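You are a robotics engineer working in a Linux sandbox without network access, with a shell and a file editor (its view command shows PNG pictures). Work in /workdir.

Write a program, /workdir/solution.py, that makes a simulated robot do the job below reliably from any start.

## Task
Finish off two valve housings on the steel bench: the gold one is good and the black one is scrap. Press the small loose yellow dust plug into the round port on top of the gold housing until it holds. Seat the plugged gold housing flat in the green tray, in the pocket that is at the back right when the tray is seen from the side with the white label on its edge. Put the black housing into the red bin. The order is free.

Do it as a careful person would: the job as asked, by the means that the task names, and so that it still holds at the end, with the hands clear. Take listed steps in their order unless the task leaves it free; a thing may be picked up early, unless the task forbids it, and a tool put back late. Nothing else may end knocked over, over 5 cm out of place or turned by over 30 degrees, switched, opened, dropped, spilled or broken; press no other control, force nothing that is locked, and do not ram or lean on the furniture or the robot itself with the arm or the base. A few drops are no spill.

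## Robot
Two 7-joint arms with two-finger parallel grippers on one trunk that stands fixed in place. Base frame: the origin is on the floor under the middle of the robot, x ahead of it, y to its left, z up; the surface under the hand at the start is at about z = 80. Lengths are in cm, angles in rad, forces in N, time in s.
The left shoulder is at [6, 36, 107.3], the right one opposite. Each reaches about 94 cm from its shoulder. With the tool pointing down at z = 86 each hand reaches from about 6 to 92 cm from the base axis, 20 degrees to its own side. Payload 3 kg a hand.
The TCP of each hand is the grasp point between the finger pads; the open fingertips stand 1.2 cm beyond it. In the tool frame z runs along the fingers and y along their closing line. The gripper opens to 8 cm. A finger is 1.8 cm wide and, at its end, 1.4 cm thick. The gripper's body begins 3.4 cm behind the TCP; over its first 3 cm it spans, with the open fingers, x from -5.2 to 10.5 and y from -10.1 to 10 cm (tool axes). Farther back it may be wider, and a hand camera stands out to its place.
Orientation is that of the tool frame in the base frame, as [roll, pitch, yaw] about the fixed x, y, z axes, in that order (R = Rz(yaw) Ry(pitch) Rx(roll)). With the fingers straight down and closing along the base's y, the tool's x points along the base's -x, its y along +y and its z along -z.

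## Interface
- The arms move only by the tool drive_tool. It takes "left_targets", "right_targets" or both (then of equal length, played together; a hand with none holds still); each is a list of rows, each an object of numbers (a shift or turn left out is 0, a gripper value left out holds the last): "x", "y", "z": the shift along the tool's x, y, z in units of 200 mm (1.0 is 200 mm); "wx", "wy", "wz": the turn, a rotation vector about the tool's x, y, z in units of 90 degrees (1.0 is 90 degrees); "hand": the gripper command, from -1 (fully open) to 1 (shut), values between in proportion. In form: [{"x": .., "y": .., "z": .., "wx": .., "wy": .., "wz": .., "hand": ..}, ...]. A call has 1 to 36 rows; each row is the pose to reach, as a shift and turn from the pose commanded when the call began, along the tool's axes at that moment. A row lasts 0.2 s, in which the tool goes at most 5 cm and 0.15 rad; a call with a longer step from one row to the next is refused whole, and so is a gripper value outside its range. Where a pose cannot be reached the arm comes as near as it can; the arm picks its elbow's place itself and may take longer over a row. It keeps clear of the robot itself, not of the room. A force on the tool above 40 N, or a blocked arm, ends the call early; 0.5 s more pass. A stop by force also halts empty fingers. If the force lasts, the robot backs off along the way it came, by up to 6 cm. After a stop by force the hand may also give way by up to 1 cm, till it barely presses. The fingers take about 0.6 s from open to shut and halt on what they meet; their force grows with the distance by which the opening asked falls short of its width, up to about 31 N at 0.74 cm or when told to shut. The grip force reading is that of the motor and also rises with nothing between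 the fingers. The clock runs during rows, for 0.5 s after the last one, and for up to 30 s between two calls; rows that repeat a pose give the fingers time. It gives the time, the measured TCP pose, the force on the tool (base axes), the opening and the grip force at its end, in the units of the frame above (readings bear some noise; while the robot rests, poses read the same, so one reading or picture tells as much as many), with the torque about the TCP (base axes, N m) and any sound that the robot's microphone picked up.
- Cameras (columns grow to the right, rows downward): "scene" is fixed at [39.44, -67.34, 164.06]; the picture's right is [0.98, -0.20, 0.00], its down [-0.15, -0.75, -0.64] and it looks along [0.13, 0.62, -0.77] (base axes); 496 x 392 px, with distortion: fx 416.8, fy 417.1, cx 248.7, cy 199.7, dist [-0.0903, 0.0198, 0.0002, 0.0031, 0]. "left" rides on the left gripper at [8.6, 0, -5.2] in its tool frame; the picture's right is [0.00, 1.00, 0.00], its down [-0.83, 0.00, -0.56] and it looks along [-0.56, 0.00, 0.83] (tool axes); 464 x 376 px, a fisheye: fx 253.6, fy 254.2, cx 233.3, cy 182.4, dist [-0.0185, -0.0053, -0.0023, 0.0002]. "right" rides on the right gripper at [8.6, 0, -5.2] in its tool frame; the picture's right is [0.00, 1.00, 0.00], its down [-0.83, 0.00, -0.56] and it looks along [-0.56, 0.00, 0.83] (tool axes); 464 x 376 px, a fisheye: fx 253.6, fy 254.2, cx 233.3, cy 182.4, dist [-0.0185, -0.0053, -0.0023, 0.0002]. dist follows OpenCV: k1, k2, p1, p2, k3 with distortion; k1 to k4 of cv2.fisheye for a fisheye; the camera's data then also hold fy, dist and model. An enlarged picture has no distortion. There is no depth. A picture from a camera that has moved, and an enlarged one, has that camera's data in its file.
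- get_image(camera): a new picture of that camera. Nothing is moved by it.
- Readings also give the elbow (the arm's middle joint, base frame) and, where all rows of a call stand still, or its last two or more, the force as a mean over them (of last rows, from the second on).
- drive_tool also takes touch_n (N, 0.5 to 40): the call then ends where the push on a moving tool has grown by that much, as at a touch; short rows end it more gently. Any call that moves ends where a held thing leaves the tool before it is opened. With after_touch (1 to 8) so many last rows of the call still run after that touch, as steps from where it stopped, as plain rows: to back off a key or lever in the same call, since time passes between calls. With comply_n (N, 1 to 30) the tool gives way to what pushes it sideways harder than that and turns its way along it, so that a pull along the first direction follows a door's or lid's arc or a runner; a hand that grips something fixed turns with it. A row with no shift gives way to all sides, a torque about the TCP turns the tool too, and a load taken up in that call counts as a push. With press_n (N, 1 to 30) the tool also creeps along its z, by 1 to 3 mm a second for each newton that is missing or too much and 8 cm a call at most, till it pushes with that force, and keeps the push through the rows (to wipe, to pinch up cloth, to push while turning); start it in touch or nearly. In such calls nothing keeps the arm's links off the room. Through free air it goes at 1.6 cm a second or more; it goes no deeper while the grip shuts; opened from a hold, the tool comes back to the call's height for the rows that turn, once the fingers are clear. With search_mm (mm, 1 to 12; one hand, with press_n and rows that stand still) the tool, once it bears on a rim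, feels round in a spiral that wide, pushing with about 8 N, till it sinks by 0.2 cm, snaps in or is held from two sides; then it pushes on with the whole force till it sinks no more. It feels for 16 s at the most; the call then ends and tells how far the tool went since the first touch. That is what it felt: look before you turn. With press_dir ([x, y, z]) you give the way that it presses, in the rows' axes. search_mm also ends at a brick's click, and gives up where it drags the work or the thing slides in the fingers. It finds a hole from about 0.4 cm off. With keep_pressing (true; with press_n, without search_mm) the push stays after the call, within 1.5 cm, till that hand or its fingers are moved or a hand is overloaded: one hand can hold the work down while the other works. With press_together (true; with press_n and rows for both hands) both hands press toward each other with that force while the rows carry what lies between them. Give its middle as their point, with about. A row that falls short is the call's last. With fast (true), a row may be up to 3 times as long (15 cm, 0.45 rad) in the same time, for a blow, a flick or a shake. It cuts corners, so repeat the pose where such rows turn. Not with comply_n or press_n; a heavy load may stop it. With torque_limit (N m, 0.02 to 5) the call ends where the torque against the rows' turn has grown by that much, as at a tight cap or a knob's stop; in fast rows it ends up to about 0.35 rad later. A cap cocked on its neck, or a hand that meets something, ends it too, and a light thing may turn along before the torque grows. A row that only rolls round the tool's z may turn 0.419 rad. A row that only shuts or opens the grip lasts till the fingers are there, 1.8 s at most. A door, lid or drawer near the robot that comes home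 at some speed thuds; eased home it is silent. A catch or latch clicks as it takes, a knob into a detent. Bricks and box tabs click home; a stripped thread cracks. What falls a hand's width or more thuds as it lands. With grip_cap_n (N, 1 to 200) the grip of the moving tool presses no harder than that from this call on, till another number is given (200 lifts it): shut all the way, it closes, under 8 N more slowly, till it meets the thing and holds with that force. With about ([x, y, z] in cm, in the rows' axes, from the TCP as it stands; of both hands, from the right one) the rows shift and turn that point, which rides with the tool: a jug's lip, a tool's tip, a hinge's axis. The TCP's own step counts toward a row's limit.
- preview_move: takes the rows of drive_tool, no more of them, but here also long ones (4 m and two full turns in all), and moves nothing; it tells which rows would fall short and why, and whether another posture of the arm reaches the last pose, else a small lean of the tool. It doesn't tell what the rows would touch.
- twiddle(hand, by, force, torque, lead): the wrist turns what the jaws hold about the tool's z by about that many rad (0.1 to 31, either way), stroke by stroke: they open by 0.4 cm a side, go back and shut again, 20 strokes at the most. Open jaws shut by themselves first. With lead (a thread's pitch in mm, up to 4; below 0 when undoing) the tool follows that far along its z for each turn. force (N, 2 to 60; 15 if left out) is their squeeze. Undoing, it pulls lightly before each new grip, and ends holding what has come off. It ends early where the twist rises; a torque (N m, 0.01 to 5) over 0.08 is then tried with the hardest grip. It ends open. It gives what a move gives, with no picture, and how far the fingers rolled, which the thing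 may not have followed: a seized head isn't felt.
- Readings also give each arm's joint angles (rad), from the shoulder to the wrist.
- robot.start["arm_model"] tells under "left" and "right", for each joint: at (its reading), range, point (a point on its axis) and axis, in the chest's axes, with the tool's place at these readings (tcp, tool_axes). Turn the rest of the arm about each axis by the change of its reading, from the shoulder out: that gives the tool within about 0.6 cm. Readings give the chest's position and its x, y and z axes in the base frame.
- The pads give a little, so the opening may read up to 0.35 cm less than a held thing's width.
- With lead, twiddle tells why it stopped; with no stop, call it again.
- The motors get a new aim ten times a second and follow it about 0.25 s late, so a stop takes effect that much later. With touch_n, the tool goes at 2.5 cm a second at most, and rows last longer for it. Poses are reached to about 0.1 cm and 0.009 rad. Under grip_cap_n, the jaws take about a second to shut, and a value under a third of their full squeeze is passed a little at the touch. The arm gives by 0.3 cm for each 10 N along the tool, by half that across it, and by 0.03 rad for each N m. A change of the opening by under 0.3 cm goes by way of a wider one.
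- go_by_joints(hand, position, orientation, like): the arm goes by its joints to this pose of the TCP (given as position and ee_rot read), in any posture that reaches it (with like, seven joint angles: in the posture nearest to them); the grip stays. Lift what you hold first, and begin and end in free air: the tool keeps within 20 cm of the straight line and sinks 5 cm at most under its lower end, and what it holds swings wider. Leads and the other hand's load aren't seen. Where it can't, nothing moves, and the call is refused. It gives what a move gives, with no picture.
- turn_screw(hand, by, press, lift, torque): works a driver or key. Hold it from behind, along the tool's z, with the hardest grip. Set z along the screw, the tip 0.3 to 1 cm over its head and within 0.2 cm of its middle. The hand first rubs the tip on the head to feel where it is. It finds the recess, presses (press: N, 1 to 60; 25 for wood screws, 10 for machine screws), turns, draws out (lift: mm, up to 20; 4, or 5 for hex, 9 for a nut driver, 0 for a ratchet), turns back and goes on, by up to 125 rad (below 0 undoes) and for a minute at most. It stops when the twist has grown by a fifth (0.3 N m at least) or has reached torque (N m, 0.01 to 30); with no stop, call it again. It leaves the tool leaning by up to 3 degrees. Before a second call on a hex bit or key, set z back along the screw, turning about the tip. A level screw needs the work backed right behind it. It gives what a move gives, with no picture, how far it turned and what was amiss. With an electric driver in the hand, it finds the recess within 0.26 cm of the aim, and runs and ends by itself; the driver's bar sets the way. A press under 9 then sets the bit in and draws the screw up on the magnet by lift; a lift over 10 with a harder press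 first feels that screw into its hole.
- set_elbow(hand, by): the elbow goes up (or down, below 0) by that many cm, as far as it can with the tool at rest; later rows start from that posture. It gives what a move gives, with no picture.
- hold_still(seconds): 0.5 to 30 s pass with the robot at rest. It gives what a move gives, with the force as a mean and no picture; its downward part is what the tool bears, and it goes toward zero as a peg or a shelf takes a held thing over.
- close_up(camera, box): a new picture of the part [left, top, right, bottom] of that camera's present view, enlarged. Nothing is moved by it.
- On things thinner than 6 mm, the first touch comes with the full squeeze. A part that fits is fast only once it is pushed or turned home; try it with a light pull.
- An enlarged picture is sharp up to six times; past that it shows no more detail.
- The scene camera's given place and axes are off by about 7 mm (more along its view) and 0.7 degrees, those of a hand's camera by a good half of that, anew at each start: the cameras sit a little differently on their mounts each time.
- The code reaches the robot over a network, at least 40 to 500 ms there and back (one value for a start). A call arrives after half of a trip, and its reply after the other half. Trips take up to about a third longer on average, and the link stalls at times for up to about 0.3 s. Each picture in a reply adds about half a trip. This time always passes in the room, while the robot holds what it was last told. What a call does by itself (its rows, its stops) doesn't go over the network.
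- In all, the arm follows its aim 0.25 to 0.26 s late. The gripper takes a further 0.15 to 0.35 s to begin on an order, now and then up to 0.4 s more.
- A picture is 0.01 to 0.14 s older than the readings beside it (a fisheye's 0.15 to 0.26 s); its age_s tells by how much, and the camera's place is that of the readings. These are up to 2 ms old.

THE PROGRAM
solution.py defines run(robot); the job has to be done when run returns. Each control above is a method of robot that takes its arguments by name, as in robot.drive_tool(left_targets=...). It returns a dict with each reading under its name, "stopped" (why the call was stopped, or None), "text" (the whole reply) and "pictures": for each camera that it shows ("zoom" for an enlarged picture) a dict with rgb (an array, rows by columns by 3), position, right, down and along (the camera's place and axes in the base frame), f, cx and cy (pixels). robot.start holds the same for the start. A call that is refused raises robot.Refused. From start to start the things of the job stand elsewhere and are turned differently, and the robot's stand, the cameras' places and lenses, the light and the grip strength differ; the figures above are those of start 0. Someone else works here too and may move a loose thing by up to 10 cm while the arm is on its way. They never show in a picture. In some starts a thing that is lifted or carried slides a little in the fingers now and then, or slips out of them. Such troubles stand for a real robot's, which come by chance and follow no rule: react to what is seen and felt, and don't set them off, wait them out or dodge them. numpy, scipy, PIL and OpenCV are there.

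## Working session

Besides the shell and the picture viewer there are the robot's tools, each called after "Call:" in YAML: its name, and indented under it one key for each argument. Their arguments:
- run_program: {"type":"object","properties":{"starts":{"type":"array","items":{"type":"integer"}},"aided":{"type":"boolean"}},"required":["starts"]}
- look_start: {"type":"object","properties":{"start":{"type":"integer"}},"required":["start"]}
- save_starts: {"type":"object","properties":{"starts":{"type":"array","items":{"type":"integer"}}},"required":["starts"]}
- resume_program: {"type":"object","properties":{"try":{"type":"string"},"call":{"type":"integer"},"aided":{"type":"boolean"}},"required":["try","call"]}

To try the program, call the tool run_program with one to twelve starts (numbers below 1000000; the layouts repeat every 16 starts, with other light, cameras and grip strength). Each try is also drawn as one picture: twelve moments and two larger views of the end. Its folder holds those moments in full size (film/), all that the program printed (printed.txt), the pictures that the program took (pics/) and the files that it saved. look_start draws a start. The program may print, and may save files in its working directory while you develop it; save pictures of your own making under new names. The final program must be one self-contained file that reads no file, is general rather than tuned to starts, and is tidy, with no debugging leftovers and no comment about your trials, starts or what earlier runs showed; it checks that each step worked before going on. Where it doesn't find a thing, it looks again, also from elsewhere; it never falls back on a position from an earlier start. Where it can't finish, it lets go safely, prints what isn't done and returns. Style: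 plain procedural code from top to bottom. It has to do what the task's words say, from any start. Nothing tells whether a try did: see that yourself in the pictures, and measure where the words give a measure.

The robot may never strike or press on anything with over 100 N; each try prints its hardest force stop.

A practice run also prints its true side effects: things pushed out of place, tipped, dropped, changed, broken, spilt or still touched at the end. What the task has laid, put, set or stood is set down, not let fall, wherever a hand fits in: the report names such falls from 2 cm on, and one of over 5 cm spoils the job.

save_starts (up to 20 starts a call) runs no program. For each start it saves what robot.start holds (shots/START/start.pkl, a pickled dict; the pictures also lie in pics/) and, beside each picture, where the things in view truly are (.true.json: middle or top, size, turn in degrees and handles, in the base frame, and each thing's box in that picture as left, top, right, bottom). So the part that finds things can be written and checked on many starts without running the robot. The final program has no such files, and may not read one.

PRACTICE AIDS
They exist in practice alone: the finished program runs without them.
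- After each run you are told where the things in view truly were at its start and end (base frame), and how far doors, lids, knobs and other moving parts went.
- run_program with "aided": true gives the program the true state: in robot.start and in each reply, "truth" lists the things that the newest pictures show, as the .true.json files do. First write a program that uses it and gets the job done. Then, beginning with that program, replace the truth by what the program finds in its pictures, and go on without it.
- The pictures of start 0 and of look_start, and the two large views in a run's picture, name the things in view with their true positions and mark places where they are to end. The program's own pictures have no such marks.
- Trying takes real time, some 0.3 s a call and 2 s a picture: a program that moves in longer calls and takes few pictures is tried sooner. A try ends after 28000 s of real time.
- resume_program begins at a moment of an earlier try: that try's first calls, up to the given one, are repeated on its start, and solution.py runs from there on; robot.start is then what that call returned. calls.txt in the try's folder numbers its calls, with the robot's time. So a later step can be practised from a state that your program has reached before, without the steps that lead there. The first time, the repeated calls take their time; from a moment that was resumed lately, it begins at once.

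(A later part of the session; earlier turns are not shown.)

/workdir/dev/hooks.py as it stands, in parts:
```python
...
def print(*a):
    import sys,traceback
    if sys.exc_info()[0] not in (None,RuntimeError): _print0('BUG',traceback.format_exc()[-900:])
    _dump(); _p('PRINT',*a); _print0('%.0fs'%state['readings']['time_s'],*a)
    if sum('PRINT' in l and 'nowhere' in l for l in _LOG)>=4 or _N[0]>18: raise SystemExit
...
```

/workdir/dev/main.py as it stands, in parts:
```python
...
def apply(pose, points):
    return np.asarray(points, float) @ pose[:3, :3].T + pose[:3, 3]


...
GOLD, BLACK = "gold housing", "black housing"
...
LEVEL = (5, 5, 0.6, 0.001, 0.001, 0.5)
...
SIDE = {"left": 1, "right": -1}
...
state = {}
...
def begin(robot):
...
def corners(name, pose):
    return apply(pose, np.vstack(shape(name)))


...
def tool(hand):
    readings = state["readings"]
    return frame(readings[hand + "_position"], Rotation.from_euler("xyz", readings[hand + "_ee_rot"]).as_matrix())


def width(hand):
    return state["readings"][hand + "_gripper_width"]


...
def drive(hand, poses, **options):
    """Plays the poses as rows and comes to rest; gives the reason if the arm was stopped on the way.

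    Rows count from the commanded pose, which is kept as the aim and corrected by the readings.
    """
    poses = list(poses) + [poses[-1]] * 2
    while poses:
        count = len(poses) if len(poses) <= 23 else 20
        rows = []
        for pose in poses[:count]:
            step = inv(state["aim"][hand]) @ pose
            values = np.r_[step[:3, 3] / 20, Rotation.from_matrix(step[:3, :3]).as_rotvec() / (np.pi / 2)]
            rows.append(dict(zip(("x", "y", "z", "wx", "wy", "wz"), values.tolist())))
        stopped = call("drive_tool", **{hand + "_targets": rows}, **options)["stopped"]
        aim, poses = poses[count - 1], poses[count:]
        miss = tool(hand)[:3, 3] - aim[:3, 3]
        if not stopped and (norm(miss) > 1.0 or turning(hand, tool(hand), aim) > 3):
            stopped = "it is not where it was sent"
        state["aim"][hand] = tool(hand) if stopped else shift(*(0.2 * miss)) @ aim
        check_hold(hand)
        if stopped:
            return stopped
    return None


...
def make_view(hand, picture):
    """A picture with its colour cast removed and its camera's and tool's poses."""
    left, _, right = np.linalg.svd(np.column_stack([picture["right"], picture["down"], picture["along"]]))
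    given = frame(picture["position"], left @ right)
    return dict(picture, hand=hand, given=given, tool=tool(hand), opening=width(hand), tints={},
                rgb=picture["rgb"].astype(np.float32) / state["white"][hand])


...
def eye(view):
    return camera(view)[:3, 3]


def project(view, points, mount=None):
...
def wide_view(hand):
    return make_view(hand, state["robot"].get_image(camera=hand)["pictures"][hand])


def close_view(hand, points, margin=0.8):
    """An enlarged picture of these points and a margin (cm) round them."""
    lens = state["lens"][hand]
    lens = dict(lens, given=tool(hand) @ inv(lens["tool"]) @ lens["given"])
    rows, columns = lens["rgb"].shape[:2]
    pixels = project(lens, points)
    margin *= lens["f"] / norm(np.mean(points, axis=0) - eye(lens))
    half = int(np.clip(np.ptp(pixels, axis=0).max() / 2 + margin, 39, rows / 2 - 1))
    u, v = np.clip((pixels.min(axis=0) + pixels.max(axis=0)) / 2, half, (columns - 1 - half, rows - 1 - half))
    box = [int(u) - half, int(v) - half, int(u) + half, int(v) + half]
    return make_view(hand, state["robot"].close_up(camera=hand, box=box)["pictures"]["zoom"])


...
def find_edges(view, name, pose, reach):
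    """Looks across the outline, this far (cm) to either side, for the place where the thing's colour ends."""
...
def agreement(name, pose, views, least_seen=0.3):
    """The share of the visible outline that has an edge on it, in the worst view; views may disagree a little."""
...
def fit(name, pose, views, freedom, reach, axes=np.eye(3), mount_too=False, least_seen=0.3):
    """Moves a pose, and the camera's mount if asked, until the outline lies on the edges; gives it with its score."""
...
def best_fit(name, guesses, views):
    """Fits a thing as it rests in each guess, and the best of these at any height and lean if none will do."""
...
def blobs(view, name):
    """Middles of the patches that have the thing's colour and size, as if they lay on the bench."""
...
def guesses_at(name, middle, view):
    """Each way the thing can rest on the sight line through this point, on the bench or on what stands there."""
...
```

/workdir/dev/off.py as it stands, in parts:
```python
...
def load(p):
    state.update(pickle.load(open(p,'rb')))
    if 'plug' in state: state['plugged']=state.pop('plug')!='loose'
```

```bash
cd /workdir && ls runs/041_start138/film; python3 - <<'E'
import json,glob
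print(open('/workdir/runs/041_start138/pics/010_zoom.json').read()[:900])
E
awk '{print $1,$2,$4}' runs/041_start138/calls.txt | sed -n 60,330p | tr '\n' ';' | sed 's/drive_tool/d/g; s/close_up/c/g; s/get_image/g/g'
```

```text
00_0s.png
01_50s.png
02_93s.png
03_164s.png
04_292s.png
05_500s.png
06_732s.png
07_1033s.png
08_1277s.png
09_1575s.png
10_1841s.png
11_2161s.png
{"position": [47.73, 10.14, 120.7], "right": [0.0025, 1.0, -0.0029], "down": [0.9441, -0.0014, 0.3296], "along": [0.3296, -0.0035, -0.9441], "f": 1154.0, "cx": 114.4, "cy": 802.9, "age_s": 0.18}
60 83.5 d;61 84.8 d;62 87.0 d;63 88.4 d;64 93.2 d;65 93.2 c;66 94.5 d;67 99.0 d;68 101.6 d;69 104.6 d;70 105.9 d;71 107.7 d;72 109.5 d;73 109.6 c;74 109.7 g;75 113.8 d;76 116.4 d;77 116.5 g;78 116.6 c;79 117.0 c;80 119.4 d;81 119.5 g;82 119.6 c;83 122.7 d;84 122.8 c;85 126.1 d;86 126.2 c;87 131.0 d;88 131.0 c;89 134.4 d;90 134.5 c;91 139.3 d;92 141.2 d;93 141.3 g;94 141.5 c;95 141.8 g;96 142.0 c;97 145.0 d;98 145.0 c;99 155.1 d;100 160.1 d;101 160.1 c;102 161.4 d;103 163.9 d;104 164.0 c;105 165.2 d;106 166.4 d;107 167.6 d;108 169.9 d;109 171.3 d;110 171.4 c;111 174.0 d;112 175.6 d;113 176.9 d;114 178.9 d;115 183.5 d;116 185.4 d;117 185.5 g;118 185.7 c;119 188.9 d;120 189.0 c;121 193.2 d;122 193.2 c;123 198.8 d;124 198.8 c;125 203.0 d;126 203.1 c;127 208.4 d;128 210.4 d;129 210.5 g;130 210.6 c;131 242.2 d;132 244.8 d;133 244.9 c;134 246.1 d;135 248.7 d;136 248.8 c;137 250.0 d;138 252.7 d;139 254.3 d;140 255.6 d;141 257.0 d;142 258.8 d;143 261.3 d;144 261.4 g;145 261.6 c;146 264.8 d;147 264.8 c;148 269.0 d;149 269.1 c;150 274.7 d;151 274.8 c;152 278.9 d;153 279.0 c;154 285.3 d;155 285.3 g;156 285.5 c;157 288.5 d;158 288.6 c;159 292.1 d;160 293.4 go_by_joints;161 293.4 g;162 293.6 c;163 296.6 d;164 296.6 c;165 298.5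 d;166 298.6 c;167 303.3 d;168 304.9 d;169 304.9 c;170 309.6 d;171 312.0 d;172 312.0 g;173 312.2 c;174 315.2 d;175 315.2 c;176 318.4 d;177 321.2 d;178 321.2 c;179 322.5 d;180 325.0 d;181 325.1 c;182 326.4 d;183 327.7 d;184 329.9 d;185 331.8 d;186 333.0 d;187 334.4 d;188 335.9 d;189 340.1 d;190 340.1 g;191 340.3 c;192 343.5 d;193 343.6 c;194 347.8 d;195 347.8 c;196 353.4 d;197 353.5 c;198 357.6 d;199 357.7 c;200 362.9 d;201 364.9 d;202 365.0 g;203 365.1 c;204 395.7 d;205 400.5 d;206 403.6 d;207 403.7 c;208 405.4 d;209 410.0 d;210 413.2 d;211 413.2 g;212 413.4 c;213 416.6 d;214 416.7 c;215 420.8 d;216 420.8 c;217 426.5 d;218 426.5 c;219 430.6 d;220 430.7 c;221 436.3 d;222 438.2 d;223 438.3 g;224 438.4 c;225 471.6 d;226 474.2 d;227 474.3 c;228 475.5 d;229 478.1 d;230 478.2 c;231 479.4 d;232 480.6 d;233 483.7 d;234 485.6 d;235 487.0 d;236 488.4 d;237 490.1 d;238 492.7 d;239 492.8 g;240 492.9 c;241 496.1 d;242 496.2 c;243 500.4 d;244 500.5 c;245 506.1 d;246 506.1 c;247 510.3 d;248 510.4 c;249 516.0 d;250 517.9 d;251 518.0 g;252 518.2 c;253 549.5 d;254 554.1 d;255 557.3 d;256 557.4 c;257 559.0 d;258 563.6 d;259 566.8 d;260 566.8 g;261 567.0 c;262 570.2 d;263 570.3 c;264 574.4 d;265 574.5 c;266 580.1 d;267 580.2 c;268 584.4 d;269 584.4 c;270 590.0 d;271 591.9 d;272 592.0 g;273 592.2 c;274 623.5 d;275 626.1 d;276 626.2 c;277 627.5 d;278 630.0 d;279 630.1 c;280 631.3 d;281 632.5 d;282 634.2 d;283 635.6 d;284 637.0 d;285 638.5 d;286 641.1 d;287 641.2 g;288 641.3 c;289 644.5 d;290 644.6 c;291 648.7 d;292 648.8 c;293 654.3 d;294 654.4 c;295 658.5 d;296 658.6 c;297 664.7 d;298 664.8 g;299 665.0 c;300 668.0 d;301 668.0 c;302 671.4 d;303 671.5 g;304 671.6 c;305 674.5 d;306 674.6 c;307 676.5 d;308 676.6 c;309 681.3 d;310 682.9 d;311 682.9 c;312 687.6 d;313 690.0 d;314 691.2 go_by_joints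;315 691.3 g;316 691.4 c;317 694.6 d;318 694.7 c;319 709.7 d;320 712.1 d;321 714.9 d;322 714.9 c;323 716.2 d;324 718.8 d;325 718.8 c;326 720.1 d;327 721.4 d;328 724.2 d;329 725.6 d;330 730.3 d;
```

```bash
cd /workdir && cat dev/pick.py; cat dev/lg.sh
```

```text
# usage: pick.py run:n,n,n run:n ...  -> view/a.jpg from the sheets
import sys,cv2,numpy as np
ims=[]
for a in sys.argv[1:]:
    r,ns=a.split(':')
    for n in map(int,ns.split(',')):
        s=cv2.imread('/workdir/runs/%s/sheet%d.jpg'%(r,n//24)); k=n%24
        ims.append(s[k//6*310:k//6*310+310,k%6*310:k%6*310+310])
w=min(6,len(ims)); ims+=[ims[0]*0]*(-len(ims)%w)
cv2.imwrite('/workdir/view/a.jpg',np.vstack([np.hstack(ims[i:i+w]) for i in range(0,len(ims),w)]))
#!/bin/bash
# lg.sh run from to [width]: log lines between two times, without the minor moves
awk -v a=$2 -v b=$3 '$1>=a && $1<=b' /workdir/runs/$1/log.txt | grep -v "^ *[0-9]*   [lr] \(settle\|set_opening\) .*e[0-9]*$" | sed 's/ j \[[^]]*\]//; s/; the commanded pose.*//; s/stopped in row/row/; s/ (left hand)//; s/ (right hand)//; s/the force on the tool changed by as much as was asked/TOUCH/; s/ F \[[-01 ]*\]//' | cut -c1-${4:-170}
```

```bash
cd /workdir && ls runs/041_start138/pics/*.png | sed 's/.*\///' | tr '\n' ' ' | cut -c1-2600
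```

```text
000_left.png 000_right.png 000_scene.png 003_left.png 004_right.png 005_right.png 006_left.png 007_zoom.png 008_left.png 010_zoom.png 011_zoom.png 012_right.png 013_zoom.png 014_left.png 015_zoom.png 018_right.png 019_zoom.png 021_zoom.png 024_zoom.png 026_zoom.png 029_zoom.png 033_right.png 037_zoom.png 040_zoom.png 053_zoom.png 054_right.png 058_right.png 059_zoom.png 061_zoom.png 064_right.png 068_zoom.png 071_zoom.png 079_zoom.png 089_zoom.png 090_right.png 094_left.png 095_zoom.png 096_zoom.png 098_left.png 099_zoom.png 1002_zoom.png 1012_left.png 1013_zoom.png 1015_zoom.png 1017_left.png 1018_zoom.png 1019_left.png 1020_zoom.png 1022_zoom.png 1025_zoom.png 1028_zoom.png 102_zoom.png 1038_left.png 1039_zoom.png 1041_zoom.png 1044_left.png 1045_zoom.png 1047_zoom.png 1049_zoom.png 104_zoom.png 1051_left.png 1052_zoom.png 1054_zoom.png 1057_zoom.png 1060_zoom.png 1072_left.png 1073_zoom.png 1075_zoom.png 1077_left.png 1078_zoom.png 1079_left.png 107_zoom.png 1080_zoom.png 1082_zoom.png 1085_zoom.png 1088_zoom.png 1093_zoom.png 1099_left.png 109_zoom.png 1100_zoom.png 1102_zoom.png 1104_left.png 1105_zoom.png 1108_zoom.png 1110_zoom.png 1113_left.png 1114_zoom.png 1116_zoom.png 1119_zoom.png 1122_zoom.png 1127_zoom.png 1130_zoom.png 1131_zoom.png 1135_zoom.png 1137_zoom.png 113_left.png 1144_left.png 1145_zoom.png 1146_left.png 1147_zoom.png 1149_zoom.png 114_zoom.png 1152_zoom.png 1155_zoom.png 115_left.png 1162_zoom.png 1163_zoom.png 116_zoom.png 1170_left.png 1171_zoom.png 1172_left.png 1173_zoom.png 1175_zoom.png 1178_zoom.png 1180_zoom.png 118_zoom.png 122_zoom.png 126_zoom.png 132_zoom.png 141_left.png 142_zoom.png 144_zoom.png 147_zoom.png 149_zoom.png 151_zoom.png 155_left.png 156_zoom.png 160_zoom.png 163_zoom.png 172_left.png 173_zoom.png 175_zoom.png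 177_zoom.png 180_zoom.png 182_zoom.png 184_left.png 185_zoom.png 187_zoom.png 191_left.png 192_zoom.png 194_zoom.png 196_zoom.png 199_zoom.png 203_left.png 204_zoom.png 206_zoom.png 209_zoom.png 212_zoom.png 222_left.png 223_zoom.png 225_zoom.png 228_zoom.png 230_zoom.png 232_zoom.png 236_left.png 237_zoom.png 242_zoom.png 246_left.png 247_zoom.png 250_zoom.png 252_zoom.png 254_zoom.png 256_zoom.png 259_left.png 260_zoom.png 264_zoom.png 267_zoom.png 276_left.png 277_zoom.png 279_zoom.png 282_zoom.png 284_zoom.png 286_zoom.png 289_left.png 290_zoom.png 295_zoom.png 299_left.png 300_zoom.png 302_zoom.png 304_zoom.png 307_zoom.png 309_zoom.png 312_left.png 313_zoom.png 317_zoom.png 320_zoom.png 328_left.png 329_zoom.png 331_zoom.png 333_zoom.png 335_zoom.png 338_zoom.png 340_left.png 341_zoom.png 
```

```bash
cd /workdir && cat > dev/sheet.py <<'E'
# usage: sheet.py run from to -> view/a.jpg of the program's own pictures
import sys,glob,cv2,numpy as np
d,a,b=sys.argv[1],int(sys.argv[2]),int(sys.argv[3])
num=lambda p:int(p.split('/')[-1].split('_')[0])
ps=[p for p in sorted(glob.glob('/workdir/runs/%s/pics/*.png'%d),key=num) if a<=num(p)<=b]
ims=[]
for p in ps:
    im=cv2.resize(cv2.imread(p),(280,280),interpolation=cv2.INTER_AREA)
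    cv2.putText(im,str(num(p)),(3,22),0,0.7,(255,255,255),4); cv2.putText(im,str(num(p)),(3,22),0,0.7,(0,0,0),2); ims.append(im)
w=min(6,len(ims)); ims+=[ims[0]*0]*(-len(ims)%w)
cv2.imwrite('/workdir/view/a.jpg',np.vstack([np.hstack(ims[i:i+w]) for i in range(0,len(ims),w)]))
E
python3 dev/sheet.py 041_start138 122 182
```

```text
(no output)
```

View /workdir/view/a.jpg

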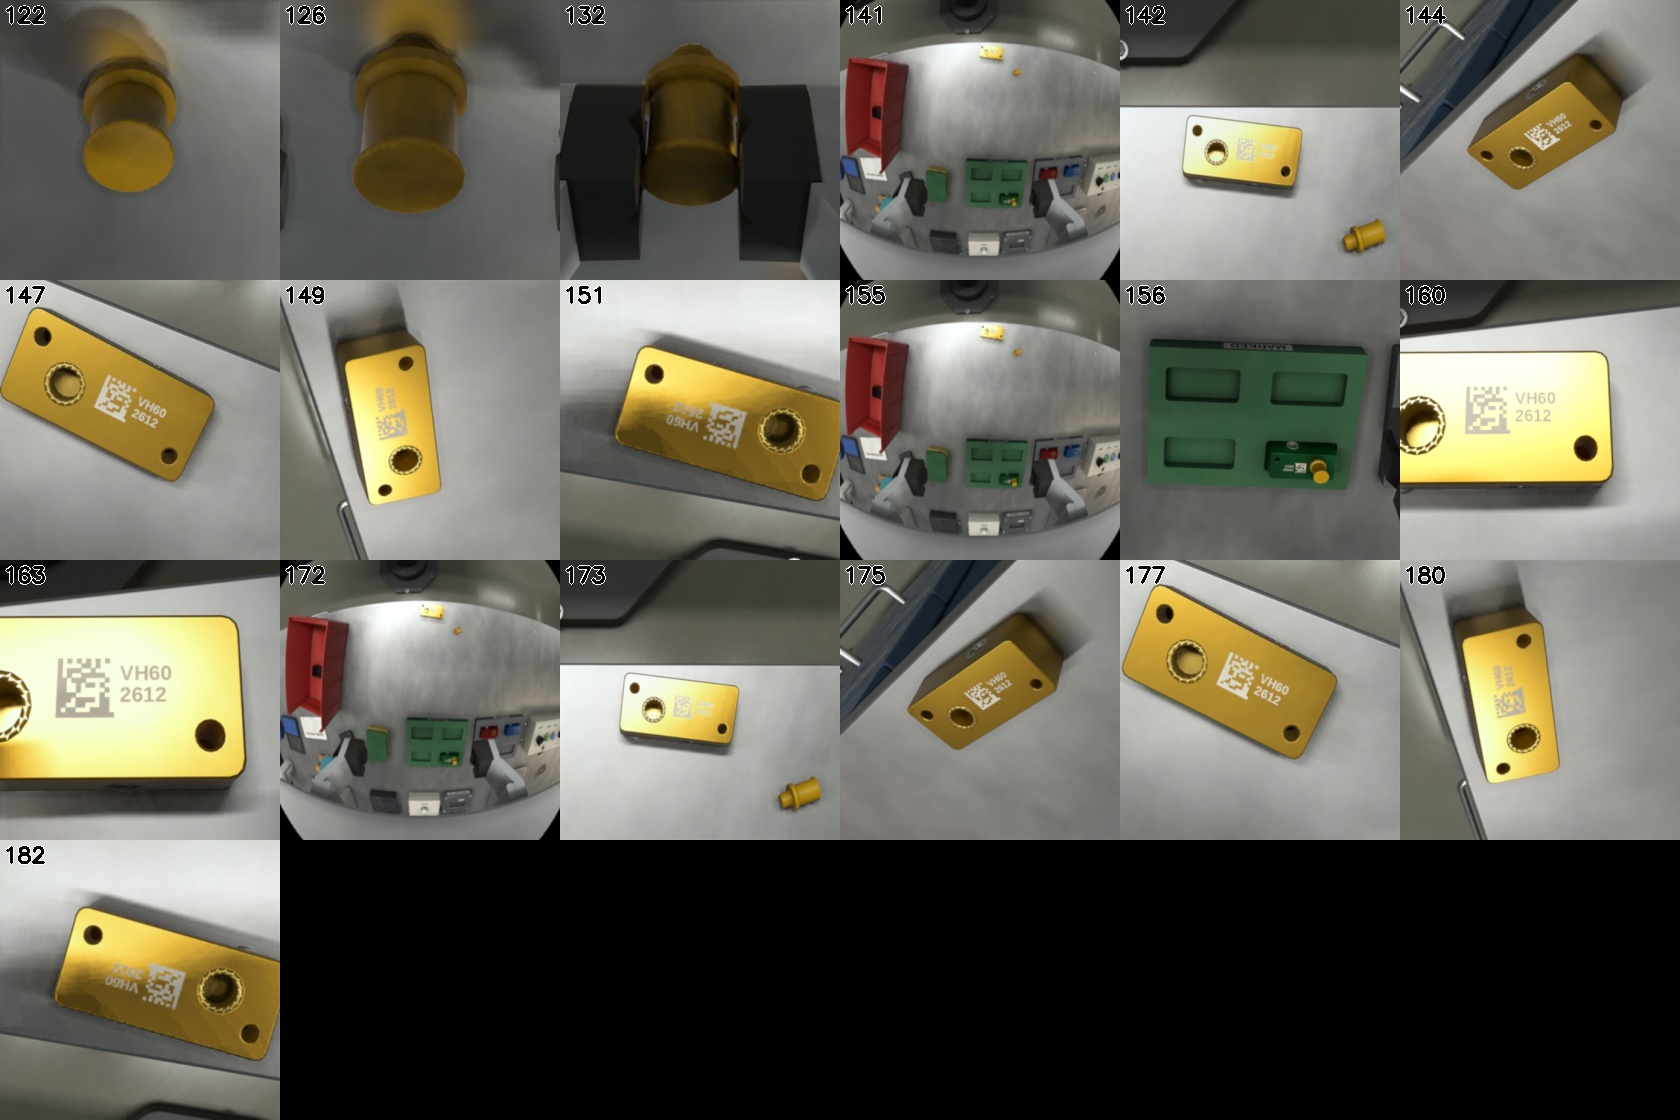

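```bash
cd /workdir && cat runs/041_start138/pics/000_left.json; echo; cat dev/off.py; ls dev; ls runs/*/cases.pkl | wc -l; python3 dev/sheet.py 041_start138 94 118
```

```text
{"position": [50.47, 27.35, 122.17], "right": [0.0012, 1.0, 0.0], "down": [0.8279, -0.001, 0.5609], "along": [0.5609, -0.0008, -0.8279], "f": 253.6, "cx": 233.3, "cy": 182.4, "fy": 254.2, "dist": [-0.0185, -0.0053, -0.0023, 0.0002], "model": "fisheye", "age_s": 0.163}
import sys,pickle,numpy as np
sys.path.insert(0,'/workdir/dev')
import main as M
from main import *
np.set_printoptions(precision=2,suppress=True,linewidth=160)
def load(p):
    state.update(pickle.load(open(p,'rb')))
    if 'plug' in state: state['plugged']=state.pop('plug')!='loose'
build.sh
cases.py
clut.py
e1.py
e2.py
e3.py
e4.py
ed.py
exp_motion.py
exp_motion2.py
exp_slip.py
exp_views.py
hooks.py
last.py
lg.sh
lib0.py
main.py
main_v1.py
main_v2a.py
main_v2b.py
main_v2c.py
main_v2d.py
main_v3.py
main_v4.py
main_v5.py
main_v6.py
mont.py
off.py
pick.py
sheet.py
show.py
sum.sh
t1.py
t10.py
t11.py
t12.py
t13.py
t14.py
t15.py
t2.py
t3.py
t4.py
t5.py
t6.py
t7.py
t8.py
t9.py
tail_drag.py
tail_drop.py
tail_elbow.py
tail_hang.py
tail_port.py
v0.py
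93
```

View /workdir/view/a.jpg

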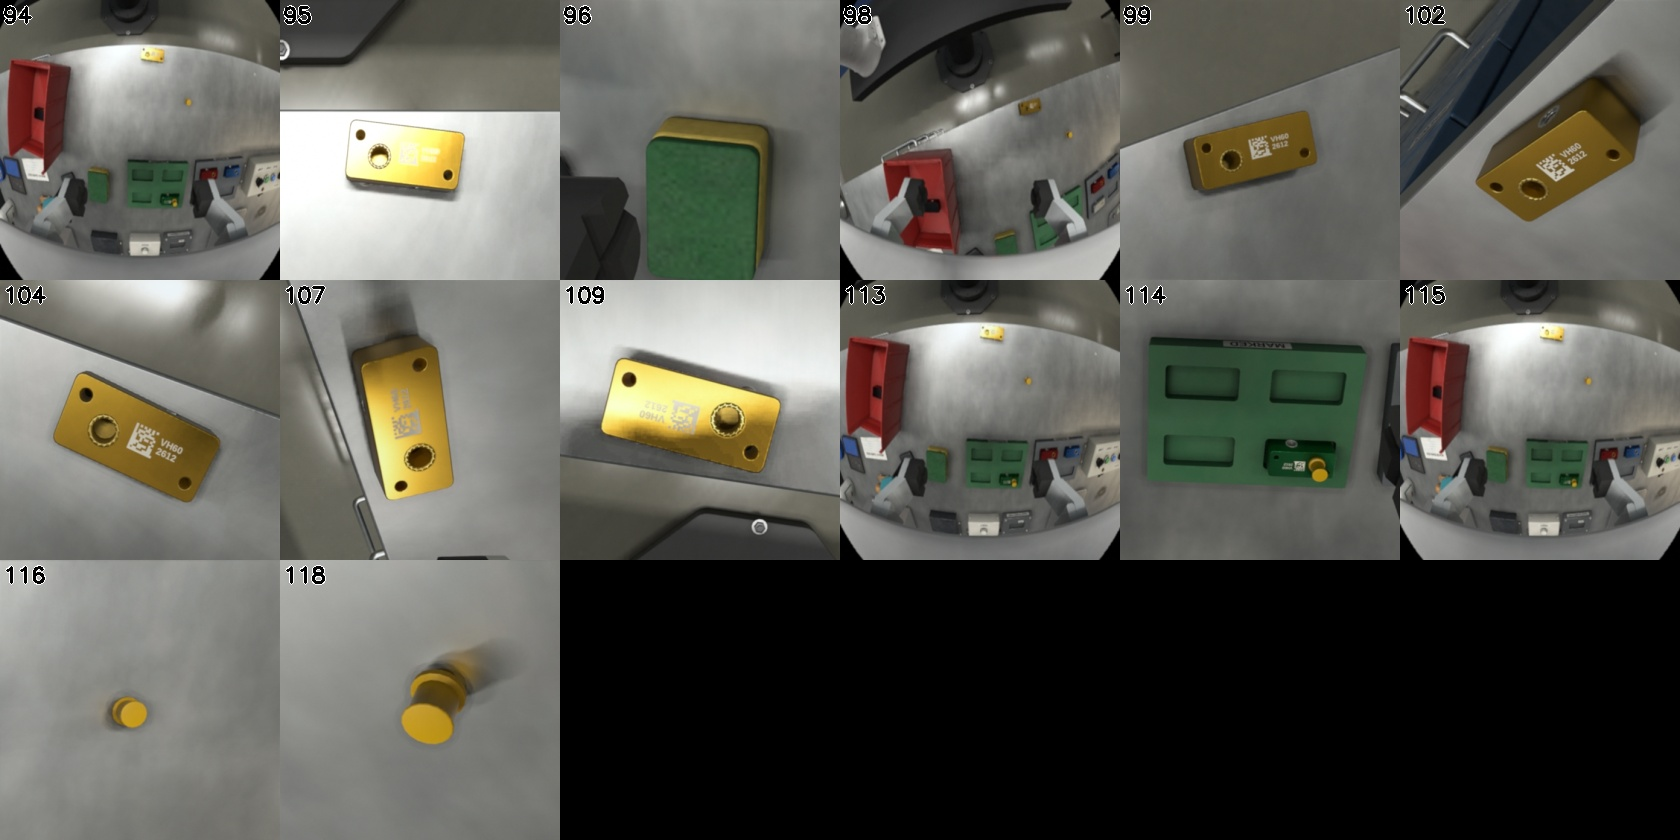

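```bash
cd /workdir && cat > dev/redo.py <<'E'
# offline views from a run's saved pictures
import sys,json,glob,cv2,numpy as np
sys.path.insert(0,'/workdir/dev')
import main as M
from main import *
np.set_printoptions(precision=2,suppress=True,linewidth=160)
NOM=np.eye(4); NOM[:3,0]=(0,1,0); NOM[:3,1]=(-.828,0,-.561); NOM[:3,2]=(-.561,0,.828); NOM[:3,3]=(8.6,0,-5.2)
class R: start={}
def pic(run,n,cam=None):
    p=glob.glob('/workdir/runs/%s/pics/%03d_%s.png'%(run,n,cam or '*'))[0]
    d=json.load(open(p[:-3]+'json')); d['rgb']=cv2.imread(p)[...,::-1].copy(); return d
def setup(run):
    begin(R)
    for hand in SIDE:
        steel=pic(run,0,hand)["rgb"][20:150,80:380].reshape(-1,3).astype(np.float32)
        steel=steel[(steel.max(axis=1)<240)&(steel.min(axis=1)>0.6*steel.max(axis=1)+10)]
        state["white"][hand]=np.median(steel/steel.mean(axis=1,keepdims=True),axis=0)
def view(run,n,hand='left',w=8):
    d=pic(run,n)
    state['readings'].update({hand+'_position':[0,0,0],hand+'_ee_rot':[0,0,0],hand+'_gripper_width':w})
    v=make_view(hand,d); v['tool']=v['given']@inv(NOM); return v
def fmt(T): return '%s %s'%(T[:3,3],np.round(Rotation.from_matrix(T[:3,:3]).as_euler('ZYX',degrees=True)))
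def draw(v,name,pose,text=''):
    im=np.clip(v['rgb'],0,255).astype(np.uint8).copy()
    e=find_edges(v,name,pose,0.3)
    for u,o,c in zip(project(v,apply(pose,e['points'])),e['offsets'],e['clear']):
        good=c and abs(o)<max(1.2,.11*e['scale'])
        cv2.circle(im,(int(u[0]*16),int(u[1]*16)),20,(0,255,255) if good else (255,0,255),-1,cv2.LINE_AA,4)
    cv2.putText(im,text,(3,22),0,0.7,(255,255,255),4); cv2.putText(im,text,(3,22),0,0.7,(0,0,0),2)
    return cv2.resize(im,(376,376))[...,::-1]
def show(ims,w=4):
    ims=list(ims); ims+=[ims[0]*0]*(-len(ims)%w)
    cv2.imwrite('/workdir/view/a.jpg',np.vstack([np.hstack(ims[i:i+w]) for i in range(0,len(ims),w)]))
E
cat > dev/t16.py <<'E'
from redo import *
run='041_start138'; setup(run)
whole=view(run,98); first=view(run,99)
mid=min(blobs(first,GOLD),key=lambda p:abs(p[0]-45))
pose,s=best_fit(GOLD,guesses_at(GOLD,mid,first),[first]); print(fmt(pose),s)
views=[first]
for n in (102,104,107,109):
    views.append(view(run,n)); pose,s=fit(GOLD,pose,views,LEVEL,1.4,mount_too=True); print(n,fmt(pose),s)
state['bench']=corners(GOLD,pose)[:,2].min(); state['calibrated'].add('left'); true=pose
print(state['bench'],state['mount']['left'])
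import pickle; pickle.dump((true,{k:v for k,v in state.items() if k!='robot'}),open('/tmp/s138.pkl','wb'))
ims=[]
for f,ns in ((142,(144,147,149,151)),(173,(175,177,180,182))):
    first=view(run,f); mid=min(blobs(first,GOLD),key=lambda p:norm(p-true[:3,3]))
    pose,s=best_fit(GOLD,guesses_at(GOLD,mid,first),[first]); print('first',f,fmt(pose),s,'true score',agreement(GOLD,true,[first]))
    ims+=[draw(first,GOLD,pose,'spot %.2f'%s),draw(first,GOLD,true,'true')]
    for n in ns:
        v=view(run,n)
        p,s=best_fit(GOLD,[pose]+guesses_at(GOLD,pose[:3,3],first),[first,v]); print(n,fmt(p),s,'true',agreement(GOLD,true,[first,v]),agreement(GOLD,true,[v]))
    ims+=[draw(first,GOLD,p,'%.2f'%s),draw(v,GOLD,p)]
show(ims)
E
cd dev && python3 t16.py
```

```text
[43.28 12.7  80.87] [83. -0. -0.] 1.0
102 [43.57 12.49 80.63] [84.  0. -0.] 1.0
104 [43.68 12.6  80.64] [83.  0. -0.] 1.0
107 [43.68 12.66 80.91] [83.  0. -0.] 1.0
109 [43.69 12.69 80.99] [84. -0.  0.] 1.0
79.93848841186953 [ 0.15  0.65 -0.56  0.   -0.   -0.  ]
first 142 [44.02 13.81 82.93] [-55.  90. -49.] 0.9722222222222222 true score 0.33783783783783783
144 [43.63 12.7  81.01] [84. -0. -0.] 0.5945945945945946 true 0.6216216216216216 1.0
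147 [43.67 12.67 81.03] [84. -0.  0.] 0.6081081081081081 true 0.6216216216216216 1.0
149 [43.65 12.7  81.01] [84. -0.  0.] 0.5945945945945946 true 0.6216216216216216 1.0
151 [44.12 14.   82.96] [-6. 90.  0.] 0.8283582089552238 true 0.6216216216216216 1.0
first 173 [44.04 13.78 82.93] [-58.  90. -51.] 1.0 true score 0.3287671232876712
175 [43.6  12.68 81.  ] [84.  0.  0.] 0.589041095890411 true 0.6027397260273972 0.7473684210526316
177 [43.67 12.67 81.  ] [84. -0. -0.] 0.6164383561643836 true 0.6027397260273972 1.0
180 [43.68 12.69 81.  ] [84. -0.  0.] 0.6164383561643836 true 0.6027397260273972 1.0
182 [43.7  12.74 80.97] [84.  0.  0.] 0.6027397260273972 true 0.6027397260273972 1.0
```

View /workdir/view/a.jpg

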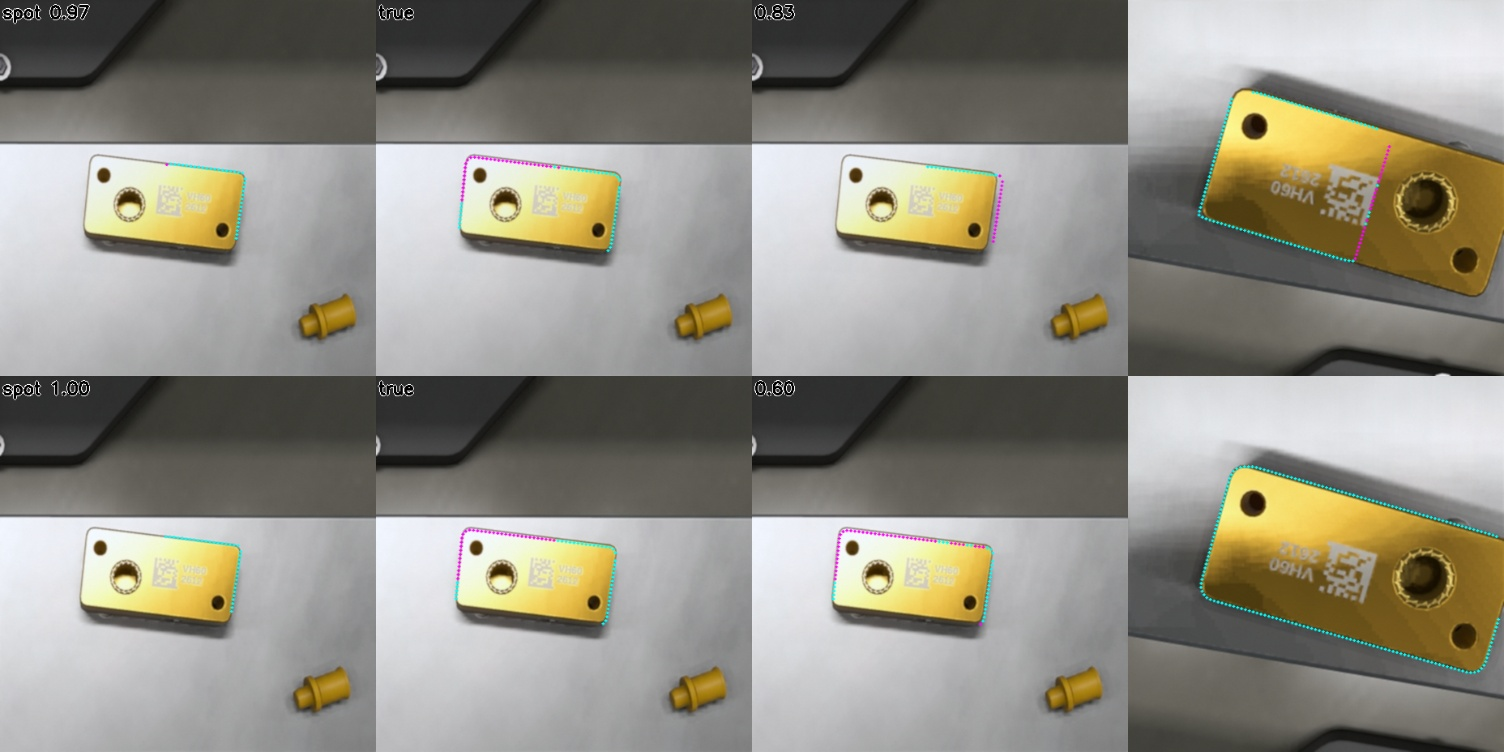

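```bash
cd /workdir && python3 - <<'E'
import glob,cv2,numpy as np,json
num=lambda p:int(p.split('/')[-1].split('_')[0])
ps=[p for p in sorted(glob.glob('/workdir/runs/041_start138/pics/*_left.png'),key=num) if num(p)>100]
ims=[]
for p in ps:
    d=json.load(open(p[:-3]+'json'))
    if abs(d['position'][0]-47.7)<1.5 and abs(d['position'][1]-10.1)<1.5:
        im=cv2.imread(p)[40:250,130:340]
        if ims and np.abs(im.astype(int)-last).mean()<3.0 and np.abs(cv2.blur(im,(3,3)).astype(int)-cv2.blur(last,(3,3))).max()<60: continue
        last=im.copy(); im=cv2.resize(im,(280,280),interpolation=cv2.INTER_CUBIC)
        cv2.putText(im,str(num(p)),(3,22),0,0.7,(255,255,255),4); cv2.putText(im,str(num(p)),(3,22),0,0.7,(0,0,0),2); ims.append(im)
w=6; ims+=[ims[0]*0]*(-len(ims)%w)
cv2.imwrite('/workdir/view/a.jpg',np.vstack([np.hstack(ims[i:i+w]) for i in range(0,len(ims),w)]))
print(len(ims))
E
```

```text
78
```

View /workdir/view/a.jpg

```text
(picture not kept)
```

```bash
cd /workdir && python3 dev/sheet.py 041_start138 567 634; python3 - <<'E'
import re
L=[l.split() for l in open('/workdir/runs/041_start138/calls.txt')]
print('; '.join('%s %s %s'%(l[0],l[1],{'drive_tool':'d','close_up':'c','get_image':'g'}.get(l[3],l[3])) for l in L[505:590]))
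E
```

```text
506 1072.3 c; 507 1075.1 d; 508 1075.1 c; 509 1077.0 d; 510 1077.1 c; 511 1081.8 d; 512 1084.0 d; 513 1084.0 c; 514 1088.7 d; 515 1091.8 d; 516 1091.9 g; 517 1092.0 c; 518 1095.0 d; 519 1095.1 c; 520 1100.6 d; 521 1103.2 d; 522 1103.2 c; 523 1104.5 d; 524 1107.0 d; 525 1107.1 c; 526 1108.4 d; 527 1111.3 d; 528 1113.7 d; 529 1115.0 d; 530 1115.1 c; 531 1119.8 d; 532 1123.0 d; 533 1123.0 c; 534 1123.2 c; 535 1124.4 d; 536 1125.6 d; 537 1142.7 d; 538 1144.5 d; 539 1144.5 c; 540 1145.8 d; 541 1145.9 c; 542 1147.3 d; 543 1148.5 d; 544 1149.7 d; 545 1149.7 c; 546 1149.8 c; 547 1151.1 d; 548 1152.2 d; 549 1153.4 d; 550 1160.1 d; 551 1161.9 d; 552 1162.0 c; 553 1162.1 c; 554 1163.3 d; 555 1163.4 c; 556 1164.8 d; 557 1166.0 d; 558 1167.6 d; 559 1167.6 c; 560 1167.8 c; 561 1169.0 d; 562 1170.2 d; 563 1171.3 d; 564 1172.5 d; 565 1173.7 d; 566 1191.4 d; 567 1193.2 d; 568 1193.2 c; 569 1194.5 d; 570 1194.6 c; 571 1196.0 d; 572 1197.2 d; 573 1198.8 d; 574 1203.1 d; 575 1204.5 d; 576 1205.8 d; 577 1207.6 d; 578 1211.0 d; 579 1212.3 go_by_joints; 580 1212.4 g; 581 1212.5 c; 582 1216.0 d; 583 1216.1 c; 584 1219.8 d; 585 1219.9 g; 586 1220.1 c; 587 1223.7 d; 588 1223.7 c; 589 1225.6 d; 590 1225.7 c
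```

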